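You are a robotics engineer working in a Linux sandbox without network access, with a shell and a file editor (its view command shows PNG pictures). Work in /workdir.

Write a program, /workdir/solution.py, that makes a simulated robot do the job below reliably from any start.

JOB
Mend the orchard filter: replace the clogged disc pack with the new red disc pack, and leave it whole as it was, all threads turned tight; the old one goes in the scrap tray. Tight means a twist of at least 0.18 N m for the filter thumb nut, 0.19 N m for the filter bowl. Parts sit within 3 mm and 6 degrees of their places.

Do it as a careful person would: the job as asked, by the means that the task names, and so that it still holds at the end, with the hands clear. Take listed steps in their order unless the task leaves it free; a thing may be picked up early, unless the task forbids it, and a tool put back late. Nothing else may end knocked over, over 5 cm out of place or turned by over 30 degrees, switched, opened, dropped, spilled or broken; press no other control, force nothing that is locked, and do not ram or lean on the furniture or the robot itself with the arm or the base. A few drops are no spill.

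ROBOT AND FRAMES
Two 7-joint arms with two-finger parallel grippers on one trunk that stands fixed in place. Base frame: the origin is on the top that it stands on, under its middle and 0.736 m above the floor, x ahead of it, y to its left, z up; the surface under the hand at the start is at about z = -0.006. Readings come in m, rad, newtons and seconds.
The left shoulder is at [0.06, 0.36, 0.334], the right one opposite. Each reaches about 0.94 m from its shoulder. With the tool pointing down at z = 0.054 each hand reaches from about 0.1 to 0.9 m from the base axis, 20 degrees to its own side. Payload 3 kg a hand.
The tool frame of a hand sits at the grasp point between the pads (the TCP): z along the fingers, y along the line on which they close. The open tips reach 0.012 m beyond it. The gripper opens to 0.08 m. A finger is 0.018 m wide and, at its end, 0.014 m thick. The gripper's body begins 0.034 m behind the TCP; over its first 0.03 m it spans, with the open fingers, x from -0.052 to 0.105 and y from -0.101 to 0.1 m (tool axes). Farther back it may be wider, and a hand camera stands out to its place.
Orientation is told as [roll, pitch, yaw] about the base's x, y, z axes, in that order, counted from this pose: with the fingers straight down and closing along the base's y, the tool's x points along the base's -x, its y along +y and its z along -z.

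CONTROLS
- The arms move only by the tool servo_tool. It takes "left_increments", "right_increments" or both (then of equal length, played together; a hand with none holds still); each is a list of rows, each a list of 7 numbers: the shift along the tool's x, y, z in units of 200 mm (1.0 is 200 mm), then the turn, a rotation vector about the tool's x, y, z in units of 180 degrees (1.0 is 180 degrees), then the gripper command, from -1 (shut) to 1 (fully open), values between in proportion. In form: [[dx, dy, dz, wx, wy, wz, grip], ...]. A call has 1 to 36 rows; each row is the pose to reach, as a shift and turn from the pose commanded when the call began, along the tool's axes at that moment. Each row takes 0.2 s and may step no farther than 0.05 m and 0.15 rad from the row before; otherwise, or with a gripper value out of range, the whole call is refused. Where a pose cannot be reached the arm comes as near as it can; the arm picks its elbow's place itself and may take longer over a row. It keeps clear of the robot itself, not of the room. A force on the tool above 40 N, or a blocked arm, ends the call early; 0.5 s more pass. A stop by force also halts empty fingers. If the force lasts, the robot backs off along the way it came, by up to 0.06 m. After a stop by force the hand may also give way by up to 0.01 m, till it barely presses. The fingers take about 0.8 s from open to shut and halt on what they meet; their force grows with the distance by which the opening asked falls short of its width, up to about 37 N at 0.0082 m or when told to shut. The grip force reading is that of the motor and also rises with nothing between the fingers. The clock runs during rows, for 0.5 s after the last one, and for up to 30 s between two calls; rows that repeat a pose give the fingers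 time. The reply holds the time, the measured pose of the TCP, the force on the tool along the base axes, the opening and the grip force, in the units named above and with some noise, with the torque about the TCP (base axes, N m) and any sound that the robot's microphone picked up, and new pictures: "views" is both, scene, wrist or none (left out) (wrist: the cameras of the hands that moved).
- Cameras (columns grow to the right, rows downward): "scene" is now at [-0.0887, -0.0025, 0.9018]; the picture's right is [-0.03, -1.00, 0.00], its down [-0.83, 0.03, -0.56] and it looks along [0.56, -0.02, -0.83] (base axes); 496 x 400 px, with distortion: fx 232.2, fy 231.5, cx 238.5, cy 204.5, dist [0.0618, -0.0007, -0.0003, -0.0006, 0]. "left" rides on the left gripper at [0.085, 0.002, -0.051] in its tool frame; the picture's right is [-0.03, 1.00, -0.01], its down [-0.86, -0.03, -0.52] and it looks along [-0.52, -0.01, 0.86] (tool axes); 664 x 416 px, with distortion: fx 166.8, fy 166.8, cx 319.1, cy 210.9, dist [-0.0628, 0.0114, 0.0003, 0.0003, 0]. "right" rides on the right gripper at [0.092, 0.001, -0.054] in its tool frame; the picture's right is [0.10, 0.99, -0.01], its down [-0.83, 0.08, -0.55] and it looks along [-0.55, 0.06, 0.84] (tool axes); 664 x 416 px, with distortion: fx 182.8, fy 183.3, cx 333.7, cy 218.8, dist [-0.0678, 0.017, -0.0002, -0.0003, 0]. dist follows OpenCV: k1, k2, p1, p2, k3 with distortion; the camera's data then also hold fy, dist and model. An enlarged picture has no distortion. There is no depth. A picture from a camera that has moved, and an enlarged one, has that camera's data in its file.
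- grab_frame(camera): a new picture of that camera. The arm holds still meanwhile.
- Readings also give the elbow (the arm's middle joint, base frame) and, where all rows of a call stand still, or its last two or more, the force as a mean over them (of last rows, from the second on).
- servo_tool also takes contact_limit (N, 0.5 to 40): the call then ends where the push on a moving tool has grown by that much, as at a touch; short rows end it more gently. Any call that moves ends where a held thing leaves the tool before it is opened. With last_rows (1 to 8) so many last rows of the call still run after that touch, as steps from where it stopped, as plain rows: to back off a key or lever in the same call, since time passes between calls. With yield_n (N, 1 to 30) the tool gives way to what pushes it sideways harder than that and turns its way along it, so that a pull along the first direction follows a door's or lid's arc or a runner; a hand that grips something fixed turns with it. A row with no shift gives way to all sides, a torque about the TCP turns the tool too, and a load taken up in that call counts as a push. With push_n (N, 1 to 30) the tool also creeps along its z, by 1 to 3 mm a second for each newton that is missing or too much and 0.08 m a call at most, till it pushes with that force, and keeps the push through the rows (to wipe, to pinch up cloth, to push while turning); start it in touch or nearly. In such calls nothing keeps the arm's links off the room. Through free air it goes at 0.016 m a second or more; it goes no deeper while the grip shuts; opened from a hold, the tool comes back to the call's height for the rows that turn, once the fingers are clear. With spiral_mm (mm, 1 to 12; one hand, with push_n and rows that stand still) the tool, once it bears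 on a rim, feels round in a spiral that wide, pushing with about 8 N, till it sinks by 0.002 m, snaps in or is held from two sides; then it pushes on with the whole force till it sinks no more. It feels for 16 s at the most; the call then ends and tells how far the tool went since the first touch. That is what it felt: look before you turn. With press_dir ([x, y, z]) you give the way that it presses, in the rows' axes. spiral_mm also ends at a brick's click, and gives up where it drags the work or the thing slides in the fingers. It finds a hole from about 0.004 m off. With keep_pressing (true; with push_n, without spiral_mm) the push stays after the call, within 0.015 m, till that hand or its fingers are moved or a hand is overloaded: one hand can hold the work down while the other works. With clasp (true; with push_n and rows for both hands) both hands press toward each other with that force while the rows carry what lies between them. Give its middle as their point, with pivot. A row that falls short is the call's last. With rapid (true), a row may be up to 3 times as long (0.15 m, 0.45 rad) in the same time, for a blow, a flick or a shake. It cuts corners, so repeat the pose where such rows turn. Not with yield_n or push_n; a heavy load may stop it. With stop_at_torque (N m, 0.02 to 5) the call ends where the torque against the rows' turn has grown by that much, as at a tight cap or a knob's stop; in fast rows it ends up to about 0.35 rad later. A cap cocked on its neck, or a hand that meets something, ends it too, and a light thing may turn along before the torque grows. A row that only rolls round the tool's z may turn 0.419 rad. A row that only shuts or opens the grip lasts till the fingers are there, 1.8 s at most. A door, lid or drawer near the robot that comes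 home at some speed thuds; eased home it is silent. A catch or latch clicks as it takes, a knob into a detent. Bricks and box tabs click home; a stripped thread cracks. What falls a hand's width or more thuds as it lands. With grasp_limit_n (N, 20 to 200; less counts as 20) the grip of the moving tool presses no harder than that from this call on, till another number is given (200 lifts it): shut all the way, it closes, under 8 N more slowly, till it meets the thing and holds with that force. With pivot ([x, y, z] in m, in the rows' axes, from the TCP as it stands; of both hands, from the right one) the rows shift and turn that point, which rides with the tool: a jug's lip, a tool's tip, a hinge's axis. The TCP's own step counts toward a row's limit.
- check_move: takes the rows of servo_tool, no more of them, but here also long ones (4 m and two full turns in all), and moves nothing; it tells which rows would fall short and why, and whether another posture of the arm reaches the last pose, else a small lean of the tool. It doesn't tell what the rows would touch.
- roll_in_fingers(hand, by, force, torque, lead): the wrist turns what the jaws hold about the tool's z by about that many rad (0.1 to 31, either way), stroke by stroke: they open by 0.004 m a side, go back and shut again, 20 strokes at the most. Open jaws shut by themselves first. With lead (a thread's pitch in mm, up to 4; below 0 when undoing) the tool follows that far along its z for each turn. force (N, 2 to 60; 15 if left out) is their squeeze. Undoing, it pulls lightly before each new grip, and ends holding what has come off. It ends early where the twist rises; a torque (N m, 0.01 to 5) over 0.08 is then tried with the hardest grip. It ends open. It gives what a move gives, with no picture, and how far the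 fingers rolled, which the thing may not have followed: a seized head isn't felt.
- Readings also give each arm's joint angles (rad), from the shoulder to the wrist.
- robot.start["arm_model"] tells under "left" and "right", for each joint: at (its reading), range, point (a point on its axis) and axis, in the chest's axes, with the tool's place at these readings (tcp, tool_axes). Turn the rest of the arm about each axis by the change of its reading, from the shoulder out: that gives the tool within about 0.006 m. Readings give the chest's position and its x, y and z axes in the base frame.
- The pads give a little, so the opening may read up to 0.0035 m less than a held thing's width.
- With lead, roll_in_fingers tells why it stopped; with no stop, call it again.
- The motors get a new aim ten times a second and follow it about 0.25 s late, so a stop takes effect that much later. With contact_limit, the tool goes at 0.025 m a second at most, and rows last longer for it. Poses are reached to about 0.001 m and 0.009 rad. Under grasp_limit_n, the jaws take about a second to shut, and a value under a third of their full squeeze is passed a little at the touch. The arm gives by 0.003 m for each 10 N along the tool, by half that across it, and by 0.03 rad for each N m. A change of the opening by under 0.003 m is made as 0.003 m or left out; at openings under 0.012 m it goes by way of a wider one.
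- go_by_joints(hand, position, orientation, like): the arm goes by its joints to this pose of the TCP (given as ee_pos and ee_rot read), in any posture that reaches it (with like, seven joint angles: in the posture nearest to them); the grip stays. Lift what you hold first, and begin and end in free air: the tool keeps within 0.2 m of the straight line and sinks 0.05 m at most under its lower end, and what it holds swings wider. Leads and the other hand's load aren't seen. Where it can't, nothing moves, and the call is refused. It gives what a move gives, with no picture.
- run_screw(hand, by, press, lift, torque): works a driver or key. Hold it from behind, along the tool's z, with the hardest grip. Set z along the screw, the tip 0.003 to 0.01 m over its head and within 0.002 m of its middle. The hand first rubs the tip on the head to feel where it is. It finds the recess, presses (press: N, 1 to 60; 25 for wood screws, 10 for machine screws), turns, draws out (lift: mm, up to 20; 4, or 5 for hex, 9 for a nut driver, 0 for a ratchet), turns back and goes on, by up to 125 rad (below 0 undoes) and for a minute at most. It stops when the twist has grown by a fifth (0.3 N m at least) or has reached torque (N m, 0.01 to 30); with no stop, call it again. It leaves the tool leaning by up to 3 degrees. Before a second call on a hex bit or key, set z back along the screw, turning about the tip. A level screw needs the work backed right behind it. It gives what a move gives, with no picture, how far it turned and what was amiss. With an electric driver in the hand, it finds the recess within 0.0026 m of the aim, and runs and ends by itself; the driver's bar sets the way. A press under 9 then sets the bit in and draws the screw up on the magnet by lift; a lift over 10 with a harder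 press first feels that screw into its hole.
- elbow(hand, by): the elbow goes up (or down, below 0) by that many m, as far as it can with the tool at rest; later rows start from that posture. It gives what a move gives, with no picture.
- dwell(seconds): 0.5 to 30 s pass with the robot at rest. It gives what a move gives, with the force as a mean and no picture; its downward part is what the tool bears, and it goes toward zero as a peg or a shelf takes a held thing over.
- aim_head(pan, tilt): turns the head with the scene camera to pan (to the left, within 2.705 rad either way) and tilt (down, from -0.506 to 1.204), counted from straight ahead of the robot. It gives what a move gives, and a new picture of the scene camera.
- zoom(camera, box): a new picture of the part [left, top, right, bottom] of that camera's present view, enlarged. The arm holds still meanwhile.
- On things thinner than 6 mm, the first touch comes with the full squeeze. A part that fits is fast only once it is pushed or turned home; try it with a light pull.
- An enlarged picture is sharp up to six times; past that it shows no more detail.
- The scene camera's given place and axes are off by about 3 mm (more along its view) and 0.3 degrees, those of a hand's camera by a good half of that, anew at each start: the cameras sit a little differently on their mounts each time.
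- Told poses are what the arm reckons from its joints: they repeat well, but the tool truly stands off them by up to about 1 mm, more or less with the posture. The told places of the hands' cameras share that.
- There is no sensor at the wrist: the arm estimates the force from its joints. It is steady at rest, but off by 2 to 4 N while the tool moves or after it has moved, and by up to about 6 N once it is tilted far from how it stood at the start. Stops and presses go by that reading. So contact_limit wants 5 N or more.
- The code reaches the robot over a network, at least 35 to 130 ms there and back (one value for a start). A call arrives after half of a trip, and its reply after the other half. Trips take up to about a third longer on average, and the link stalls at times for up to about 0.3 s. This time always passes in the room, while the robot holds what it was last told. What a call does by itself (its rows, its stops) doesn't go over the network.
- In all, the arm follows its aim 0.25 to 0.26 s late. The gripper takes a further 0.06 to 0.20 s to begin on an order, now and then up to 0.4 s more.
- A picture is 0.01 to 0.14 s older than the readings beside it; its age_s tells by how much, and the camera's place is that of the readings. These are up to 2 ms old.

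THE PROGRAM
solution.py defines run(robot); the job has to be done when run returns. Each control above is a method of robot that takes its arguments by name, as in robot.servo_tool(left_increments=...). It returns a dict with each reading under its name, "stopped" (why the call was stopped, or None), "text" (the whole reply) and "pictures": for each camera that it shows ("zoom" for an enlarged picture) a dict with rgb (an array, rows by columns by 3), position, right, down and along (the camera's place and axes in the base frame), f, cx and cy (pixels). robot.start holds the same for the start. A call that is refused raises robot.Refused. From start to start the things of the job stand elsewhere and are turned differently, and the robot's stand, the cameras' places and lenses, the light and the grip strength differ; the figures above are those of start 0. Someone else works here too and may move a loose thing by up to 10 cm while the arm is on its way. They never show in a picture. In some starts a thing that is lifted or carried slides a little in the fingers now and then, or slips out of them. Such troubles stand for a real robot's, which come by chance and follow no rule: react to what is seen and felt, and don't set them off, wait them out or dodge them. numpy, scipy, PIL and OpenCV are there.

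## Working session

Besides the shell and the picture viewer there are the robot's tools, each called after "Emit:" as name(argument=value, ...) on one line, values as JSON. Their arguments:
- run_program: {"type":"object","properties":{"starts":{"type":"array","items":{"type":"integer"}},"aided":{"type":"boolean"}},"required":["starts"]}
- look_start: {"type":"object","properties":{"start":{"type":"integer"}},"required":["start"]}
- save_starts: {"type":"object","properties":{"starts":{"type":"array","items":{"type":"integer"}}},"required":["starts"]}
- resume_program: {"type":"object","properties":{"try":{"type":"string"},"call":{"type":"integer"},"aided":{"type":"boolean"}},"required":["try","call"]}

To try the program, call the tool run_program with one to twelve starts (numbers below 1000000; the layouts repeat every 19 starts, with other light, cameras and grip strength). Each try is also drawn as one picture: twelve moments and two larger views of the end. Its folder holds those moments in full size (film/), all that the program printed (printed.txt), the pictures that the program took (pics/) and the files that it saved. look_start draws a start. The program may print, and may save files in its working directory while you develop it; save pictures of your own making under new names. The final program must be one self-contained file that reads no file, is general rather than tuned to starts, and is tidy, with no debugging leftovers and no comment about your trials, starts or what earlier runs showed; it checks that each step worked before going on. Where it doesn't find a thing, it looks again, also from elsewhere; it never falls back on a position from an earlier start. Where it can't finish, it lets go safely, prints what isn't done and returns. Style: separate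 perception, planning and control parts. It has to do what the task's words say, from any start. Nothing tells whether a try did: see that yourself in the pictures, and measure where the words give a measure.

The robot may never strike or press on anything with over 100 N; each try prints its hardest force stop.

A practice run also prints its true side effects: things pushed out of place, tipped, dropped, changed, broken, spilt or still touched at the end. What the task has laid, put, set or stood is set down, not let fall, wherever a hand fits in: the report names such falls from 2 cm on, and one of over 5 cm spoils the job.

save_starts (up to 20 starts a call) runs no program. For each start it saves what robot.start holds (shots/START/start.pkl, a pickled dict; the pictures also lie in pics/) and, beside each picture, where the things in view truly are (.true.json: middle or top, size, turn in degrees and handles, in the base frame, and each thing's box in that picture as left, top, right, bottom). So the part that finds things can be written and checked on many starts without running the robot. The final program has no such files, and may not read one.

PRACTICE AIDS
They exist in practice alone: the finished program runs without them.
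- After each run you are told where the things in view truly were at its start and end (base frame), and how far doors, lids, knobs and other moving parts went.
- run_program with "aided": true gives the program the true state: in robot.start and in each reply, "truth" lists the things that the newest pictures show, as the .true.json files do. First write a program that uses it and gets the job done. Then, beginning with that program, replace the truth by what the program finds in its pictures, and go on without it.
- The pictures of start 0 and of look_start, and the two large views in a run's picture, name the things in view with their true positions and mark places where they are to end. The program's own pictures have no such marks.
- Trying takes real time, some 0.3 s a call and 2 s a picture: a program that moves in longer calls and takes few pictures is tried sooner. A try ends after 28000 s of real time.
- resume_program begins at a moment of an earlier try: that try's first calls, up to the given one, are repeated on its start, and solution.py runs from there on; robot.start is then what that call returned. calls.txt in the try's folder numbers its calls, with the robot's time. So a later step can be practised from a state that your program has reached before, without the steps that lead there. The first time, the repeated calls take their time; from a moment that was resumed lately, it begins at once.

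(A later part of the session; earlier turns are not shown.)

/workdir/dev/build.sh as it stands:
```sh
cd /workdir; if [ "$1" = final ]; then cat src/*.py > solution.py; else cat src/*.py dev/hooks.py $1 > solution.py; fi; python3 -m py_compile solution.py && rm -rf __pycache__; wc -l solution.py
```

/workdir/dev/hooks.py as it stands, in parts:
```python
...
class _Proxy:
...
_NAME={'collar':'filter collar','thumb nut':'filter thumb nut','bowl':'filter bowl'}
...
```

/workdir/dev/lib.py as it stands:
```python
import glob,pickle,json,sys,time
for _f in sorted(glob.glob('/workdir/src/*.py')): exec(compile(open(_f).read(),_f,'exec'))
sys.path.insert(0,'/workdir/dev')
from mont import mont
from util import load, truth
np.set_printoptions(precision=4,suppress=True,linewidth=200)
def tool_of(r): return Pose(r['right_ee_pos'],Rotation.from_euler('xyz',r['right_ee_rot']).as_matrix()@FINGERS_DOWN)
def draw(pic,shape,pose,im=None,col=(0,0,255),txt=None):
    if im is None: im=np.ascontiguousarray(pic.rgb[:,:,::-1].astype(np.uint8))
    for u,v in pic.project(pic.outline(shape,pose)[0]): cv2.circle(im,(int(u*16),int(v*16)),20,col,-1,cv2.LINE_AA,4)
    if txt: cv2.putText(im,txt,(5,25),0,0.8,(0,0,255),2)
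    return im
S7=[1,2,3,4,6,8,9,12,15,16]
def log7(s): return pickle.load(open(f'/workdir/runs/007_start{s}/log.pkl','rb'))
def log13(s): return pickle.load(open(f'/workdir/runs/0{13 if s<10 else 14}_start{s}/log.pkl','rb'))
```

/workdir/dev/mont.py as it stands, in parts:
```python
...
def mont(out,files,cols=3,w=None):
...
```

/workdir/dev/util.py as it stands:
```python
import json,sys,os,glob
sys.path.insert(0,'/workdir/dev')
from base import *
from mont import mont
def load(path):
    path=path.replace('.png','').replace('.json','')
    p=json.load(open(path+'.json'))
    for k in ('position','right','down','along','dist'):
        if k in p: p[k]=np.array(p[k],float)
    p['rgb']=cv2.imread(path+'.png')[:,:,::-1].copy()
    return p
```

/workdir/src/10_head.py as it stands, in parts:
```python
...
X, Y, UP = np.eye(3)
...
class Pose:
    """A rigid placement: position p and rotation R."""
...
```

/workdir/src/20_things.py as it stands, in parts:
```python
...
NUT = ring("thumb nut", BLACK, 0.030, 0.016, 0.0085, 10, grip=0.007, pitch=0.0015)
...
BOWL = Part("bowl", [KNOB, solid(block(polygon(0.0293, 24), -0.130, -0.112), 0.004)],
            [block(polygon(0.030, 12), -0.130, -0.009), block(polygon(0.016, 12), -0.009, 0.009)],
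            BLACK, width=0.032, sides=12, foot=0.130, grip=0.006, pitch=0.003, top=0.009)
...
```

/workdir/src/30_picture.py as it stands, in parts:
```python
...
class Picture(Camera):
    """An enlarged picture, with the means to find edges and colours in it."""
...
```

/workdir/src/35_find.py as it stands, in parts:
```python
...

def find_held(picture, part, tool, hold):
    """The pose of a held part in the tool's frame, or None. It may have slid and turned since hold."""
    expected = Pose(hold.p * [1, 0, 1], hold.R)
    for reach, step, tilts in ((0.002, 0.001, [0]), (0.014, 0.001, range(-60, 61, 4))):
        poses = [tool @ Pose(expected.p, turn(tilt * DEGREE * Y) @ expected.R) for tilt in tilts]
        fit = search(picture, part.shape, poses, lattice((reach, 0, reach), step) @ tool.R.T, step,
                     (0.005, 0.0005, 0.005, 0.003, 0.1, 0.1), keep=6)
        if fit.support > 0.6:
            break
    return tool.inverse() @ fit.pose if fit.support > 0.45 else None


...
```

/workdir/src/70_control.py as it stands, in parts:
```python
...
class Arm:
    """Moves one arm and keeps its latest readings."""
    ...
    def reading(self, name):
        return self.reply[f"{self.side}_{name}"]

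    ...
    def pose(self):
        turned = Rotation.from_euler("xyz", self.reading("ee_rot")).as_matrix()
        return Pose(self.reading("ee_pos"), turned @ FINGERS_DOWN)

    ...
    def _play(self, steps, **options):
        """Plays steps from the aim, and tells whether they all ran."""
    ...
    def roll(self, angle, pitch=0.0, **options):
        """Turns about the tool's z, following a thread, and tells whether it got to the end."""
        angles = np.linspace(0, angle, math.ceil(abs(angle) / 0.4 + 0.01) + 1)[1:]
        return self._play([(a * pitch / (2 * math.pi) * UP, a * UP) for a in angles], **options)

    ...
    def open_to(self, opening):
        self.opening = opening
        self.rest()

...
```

```bash
cd /workdir && sed -n '430,442p' runs/016_start2/calls.txt | cut -c1-170; tail -2 runs/016_start2/calls.txt | cut -c1-100; cat dev/base.py | head -70; cat dev/mont.py
```

```text
430 656.9 s servo_tool
431 658.3 s servo_tool
432 661.1 s servo_tool
433 662.2 s servo_tool
434 665.2 s servo_tool
435 666.4 s servo_tool
436 668.6 s servo_tool
437 669.6 s servo_tool
438 670.7 s servo_tool
439 671.7 s servo_tool
440 689.0 s roll_in_fingers
441 690.1 s servo_tool
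442 693.1 s servo_tool
525 882.0 s check_move
526 886.6 s servo_tool
import numpy as np, cv2, pickle, time
from scipy.spatial.transform import Rotation as Rot
DOWN = np.diag([-1.0, 1.0, -1.0])
def rpy_to_R(rpy): return Rot.from_euler('xyz', rpy).as_matrix() @ DOWN
def R_to_rpy(R): return Rot.from_matrix(R @ DOWN).as_euler('xyz')
class Arm:
    def __init__(s, robot, side):
        s.r = robot; s.side = side; s.last = robot.start; s.sync()
        w = s.last[side+'_grip_width']
        s.g = 1.0 if w > 0.078 else (-1.0 if s.last[side+'_gripper_force']>5 else w/0.04-1)
    def get(s, k): return np.array(s.last[s.side+'_'+k])
    def sync(s):
        s.p = s.get('ee_pos'); s.R = rpy_to_R(s.get('ee_rot'))
    def show(s, tag=''):
        L=s.last
        print(f"[{L['clock']:.1f}] {tag} pos", s.get('ee_pos'), 'rot', s.get('ee_rot'), 'F', s.get('wrist_force'), 'T', s.get('torque'), 'w', s.get('grip_width'), 'gf', s.get('gripper_force'), 'stop', L['stopped'])
    def move(s, p=None, R=None, g=None, step=0.04, ang=0.14, hold=0, **kw):
        p = s.p if p is None else np.array(p, float); R = s.R if R is None else R
        if g is not None: s.g = g
        while True:
            d = s.R.T @ (p - s.p); w = Rot.from_matrix(s.R.T @ R).as_rotvec()
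            n = max(1, int(np.ceil(max(np.linalg.norm(d)/step, np.linalg.norm(w)/ang))))
            m = min(n, 36-hold)
            rows = [[*(d*k/n/0.2), *(w*k/n/np.pi), s.g] for k in range(1, m+1)]
            rows += [rows[-1]]*hold
            s.last = s.r.servo_tool(**{s.side+'_increments': [[float(v) for v in r] for r in rows]}, **kw)
            if s.last['stopped']:
                s.sync(); return s.last
            s.p = s.p + s.R @ d*m/n; s.R = s.R @ Rot.from_rotvec(w*m/n).as_matrix()
            if m == n: return s.last
def save(name, pic):
    cv2.imwrite(name+'.png', pic['rgb'][:, :, ::-1])
def project(pic, P):
    P = np.atleast_2d(P) - pic['position']
    z = P @ pic['along']; x = P @ pic['right'] / z; y = P @ pic['down'] / z
    if pic.get('dist') is not None:
        k1,k2,p1,p2,k3 = pic['dist']; r2 = x*x+y*y; g = 1+r2*(k1+r2*(k2+r2*k3))
        x, y = x*g+2*p1*x*y+p2*(r2+2*x*x), y*g+p1*(r2+2*y*y)+2*p2*x*y
    return np.stack([pic['cx']+pic['f']*x, pic['cy']+pic.get('fy',pic['f'])*y], -1)
def zoom_at(robot, cam, pic, P, half):
    u, v = project(pic, P)[0]; H, W = pic['rgb'].shape[:2]
    hv = half*H/W
    u = np.clip(u, half, W-half); v = np.clip(v, hv, H-hv)
    return robot.zoom(camera=cam, box=[int(u-half), int(v-hv), int(u+half), int(v+hv)])
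def truth(rep, name):
    t = rep['truth']; t = t['things'] if isinstance(t, dict) else t
    for o in t:
        if o['name'] == name: return o
def pose(yaw, tilt=0.0): return rpy_to_R([0, np.radians(tilt), np.radians(yaw)])
def extra(rep):
    keep=[l for l in rep['text'].split('\n') if not l.startswith(('left_','right_','chest','head pan','clock','left joints'))]
    print('    >>', ' | '.join(keep))
def side(robot, P, half=56):
    pic = robot.grab_frame(camera='left')['pictures']['left'] if not hasattr(side,'pic') else side.pic
    side.pic = pic
    r = zoom_at(robot,'left',pic,P,half)
    t = r.get('truth')
    if t:
        t = t['things'] if isinstance(t, dict) else t
        print('    truth', [(o['name'],o.get('centre'),o.get('yaw'),o.get('tilt')) for o in t if o['name'] in side.names])
    return r
side.names = ['filter bowl','filter head','filter thumb nut']
def zoom_pts(robot, cam, pic, P):
    uv = project(pic, np.array(P)); H, W = pic['rgb'].shape[:2]
    lo, hi = uv.min(0), uv.max(0); c=(lo+hi)/2
    half = min(W/2, max((hi-lo)[0]/2, (hi-lo)[1]/2*W/H, W/12)); hv=half*H/W
    u = np.clip(c[0], half, W-half); v = np.clip(c[1], hv, H-hv)
    return robot.zoom(camera=cam, box=[float(u-half), float(v-hv), float(u+half), float(v+hv)])
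def cube(c, r): return np.array(c)+r*np.vstack([np.eye(3),-np.eye(3)])
def handcam(robot, a):
import sys,cv2,numpy as np
def mont(out,files,cols=3,w=None):
    ims=[cv2.imread(f) if isinstance(f,str) else f for f in files]
    if w: ims=[cv2.resize(i,(w,int(i.shape[0]*w/i.shape[1])),interpolation=cv2.INTER_AREA) for i in ims]
    H=max(i.shape[0] for i in ims);W=max(i.shape[1] for i in ims)
    rows=(len(ims)+cols-1)//cols
    M=np.zeros((rows*H,cols*W,3),np.uint8)
    for k,i in enumerate(ims):
        M[k//cols*H:k//cols*H+i.shape[0],k%cols*W:k%cols*W+i.shape[1]]=i
        if isinstance(files[k],str): cv2.putText(M,files[k].replace('runs/','').replace('pics/','').replace('.png',''),(k%cols*W+3,k//cols*H+12),0,0.42,(0,255,255),1)
    cv2.imwrite(out,M)
if __name__=='__main__':
    mont(sys.argv[1],sys.argv[4:],int(sys.argv[2]),int(sys.argv[3]))
```

```bash
cd /workdir && cat > dev/x_torque.py <<'E'

def run(robot):
    r=_Proxy(robot); a=Arm(r,'right'); a.opening=0
    part=NUT if a.reading('grip_width')<0.030 else BOWL
    def show(tag):
        a._play([(0*UP,0*UP)]*4)
        t=r.zoom(camera='right',box=[280,150,390,220])
        o=_TR.get(_NAME[part.name],{})
        print(tag,'j7 %.2f'%a.wrist,'Tz %.3f'%a.reading('torque')[2],'F',np.array(a.reading('wrist_force')),'w',a.reading('grip_width'),'gf',a.reading('gripper_force'),'z %.1f'%(1000*a.pose.p[2]),'yaw',o.get('yaw',o.get('turn')))
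    show('start')
    a.roll(2.0,part.pitch); show('2.0')
    for k in range(14):
        a.roll(0.12,part.pitch); show('step')
    a.open_to(0.04); show('open')
    a.roll(-0.3); show('back')
    a.roll(0.15); show('fwd')
    a.roll(0.15); show('fwd')
    a.open_to(0); show('shut')
    for k in range(4):
        a.roll(0.06); show('step')
    a.open_to(0.04); show('open')
E
sh dev/build.sh dev/x_torque.py
```

```text
1335 solution.py
```

Emit:
resume_program(try="016_start2", call=435, aided=true)

```text
start 2: the program ran to its end; ended at 732 s after 77 calls; force stops 0; side effects: none; picture: runs/017_start2/film.png
truly, at the start (base frame, m): filter head middle [0.519, -0.046, 0.077], turned 117.0 degrees; red disc pack middle [0.526, -0.272, 0.016], turned 106.0 degrees; yellow disc pack middle [0.519, -0.046, 0.1], turned 117.0 degrees; blue disc pack middle [0.519, -0.046, 0.122], turned 117.0 degrees; filter collar middle [0.519, -0.046, 0.138], turned 117.0 degrees; filter thumb nut middle [0.519, -0.046, 0.15], turned 117.0 degrees; filter bowl middle [0.519, -0.046, 0.125], turned -150.0 degrees; clogged disc pack middle [0.519, -0.046, 0.078], turned 117.0 degrees; filter scrap top [0.485, 0.227, 0.003], turned 108.0 degrees; scrap tray middle [0.485, 0.227, 0.014], turned 108.0 degrees
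truly, at the end (base frame, m): filter head middle [0.519, -0.046, 0.077], turned 117.0 degrees; red disc pack middle [0.519, -0.046, 0.078], turned 93.0 degrees; yellow disc pack middle [0.519, -0.046, 0.1], turned 113.0 degrees; blue disc pack middle [0.519, -0.047, 0.122], turned 102.0 degrees; filter collar middle [0.519, -0.047, 0.137], turned 125.0 degrees; filter thumb nut middle [0.519, -0.046, 0.15], turned 172.0 degrees; filter bowl middle [0.656, -0.522, 0.068], turned -44.0 degrees; clogged disc pack middle [0.486, 0.224, 0.014], turned 178.0 degrees; filter scrap top [0.485, 0.227, 0.003], turned 108.0 degrees; filter spares board middle [0.44, -0.263, 0.008], turned 45.0 degrees; scrap tray middle [0.485, 0.227, 0.014], turned 108.0 degrees; orchard filter leaflet middle [0.203, 0.03, 0.131], turned 109.0 degrees
start j7 -2.50 Tz 0.180 F [-2.2  1.   1. ] w 0.0282 gf 29.6 z 156.3 yaw -35.0
2.0 j7 -0.63 Tz -0.100 F [-2.  -3.2  1. ] w 0.0282 gf 29.3 z 156.0 yaw -150.0
step j7 -0.52 Tz 0.130 F [-1.8  0.7  2.1] w 0.0282 gf 29.0 z 156.0 yaw -157.0
step j7 -0.42 Tz 0.210 F [-1.  -1.9  0.8] w 0.0282 gf 29.5 z 155.9 yaw -164.0
step j7 -0.31 Tz 0.360 F [-2.2 -0.7  0.8] w 0.0282 gf 28.1 z 155.9 yaw -170.0
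step j7 -0.21 Tz 0.250 F [ 0.  -1.4  0. ] w 0.0282 gf 28.7 z 155.8 yaw -177.0
step j7 -0.10 Tz 0.520 F [-0.5 -0.9  0.6] w 0.0282 gf 28.6 z 155.8 yaw 178.0
step j7 0.01 Tz 0.250 F [ 0.2 -0.8  0.6] w 0.0284 gf 28.6 z 155.8 yaw 173.0
step j7 0.11 Tz 0.430 F [-0.2 -1.   0.1] w 0.029 gf 28.8 z 155.7 yaw 173.0
step j7 0.22 Tz 0.400 F [ 0.2 -1.7  1.1] w 0.0292 gf 28.5 z 155.7 yaw 173.0
step j7 0.33 Tz 0.190 F [-0.7 -1.1 -0.3] w 0.0292 gf 28.4 z 155.6 yaw 173.0
step j7 0.43 Tz 0.000 F [-2.1  1.7  0.3] w 0.0286 gf 28.8 z 155.6 yaw 173.0
step j7 0.54 Tz 0.630 F [-0.4 -0.3  1.4] w 0.0282 gf 29.4 z 155.6 yaw 172.0
step j7 0.65 Tz 0.260 F [-0.8 -0.6  1. ] w 0.0288 gf 29.4 z 155.5 yaw 172.0
step j7 0.76 Tz 0.160 F [-0.4  0.5  0.6] w 0.0292 gf 28.6 z 155.5 yaw 172.0
step j7 0.87 Tz 0.180 F [-1.7 -1.3  0.1] w 0.0292 gf 29.1 z 155.4 yaw 172.0
open j7 0.86 Tz -0.060 F [-2.4 -0.2 -0.2] w 0.0402 gf 0.0 z 156.2 yaw 172.0
back j7 0.59 Tz 0.010 F [-1.1  0.   0.1] w 0.0402 gf 0.0 z 156.1 yaw 172.0
fwd j7 0.74 Tz -0.080 F [ 1.3 -0.7  0.5] w 0.0402 gf 0.1 z 156.1 yaw 172.0
fwd j7 0.87 Tz 0.020 F [-1.5  0.6 -2.3] w 0.0402 gf 0.1 z 155.9 yaw 172.0
shut j7 0.87 Tz -0.090 F [-0.6 -1.3 -1.9] w 0.0292 gf 29.2 z 155.8 yaw 172.0
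step j7 0.92 Tz 0.100 F [-1.  -0.8 -0.9] w 0.0292 gf 28.8 z 155.8 yaw 172.0
step j7 0.97 Tz -0.160 F [-1.6 -0.4  0. ] w 0.0288 gf 28.3 z 155.8 yaw 172.0
step j7 1.03 Tz 0.260 F [ 0.3 -0.2 -1.5] w 0.0284 gf 28.7 z 155.8 yaw 172.0
step j7 1.08 Tz 0.110 F [ 1.   0.2 -0.3] w 0.0282 gf 28.3 z 155.8 yaw 172.0
open j7 1.08 Tz 0.100 F [-0.4  0.2 -0.3] w 0.0402 gf 0.1 z 155.8 yaw 172.0
```

```bash
cd /workdir && ls runs/016_start3/film | tr '\n' ' '; cat >> dev/lib.py <<'E'
_THINGS={t.name:t for t in list(globals().values()) if isinstance(t,Thing)}
def dec(x):
    k,v=x
    return Picture(v) if k=='pic' else _THINGS[v] if k=='thing' else Pose(*v) if k=='pose' else [dec(y) for y in v] if k=='list' else v
def case(f):
    n,a,r,t=pickle.load(open(f,'rb')); return n,[dec(x) for x in a],dec(r),t
def show_case(f):
    n,a,r,t=case(f); pic=a[0]; im=np.ascontiguousarray(pic.rgb[:,:,::-1].astype(np.uint8))
    if isinstance(r,Pose) and isinstance(a[1],Thing): draw(pic,a[1].shape,a[2]@r if n=='find_held' else r,im)
    cv2.putText(im,f.replace('runs/',''),(5,20),0,0.6,(0,0,255),2); return im
E
cat > dev/show.py <<'E'
exec(open('/workdir/dev/lib.py').read())
mont('/workdir/my/show.png',[show_case(f) if f.endswith('pkl') else f for f in sys.argv[3:]],int(sys.argv[1]),int(sys.argv[2]))
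E
python3 dev/show.py 2 600 runs/016_start1/f095_find_held.pkl runs/016_start1/f323_find_held.pkl runs/016_start5/f242_find_loose.pkl $(ls runs/016_start3/film/* | sed -n 11p)
```

```text
00_0s.png 01_18s.png 02_44s.png 03_63s.png 04_80s.png 05_102s.png 06_122s.png 07_155s.png 08_187s.png 09_221s.png 10_284s.png 11_321s.png 
```

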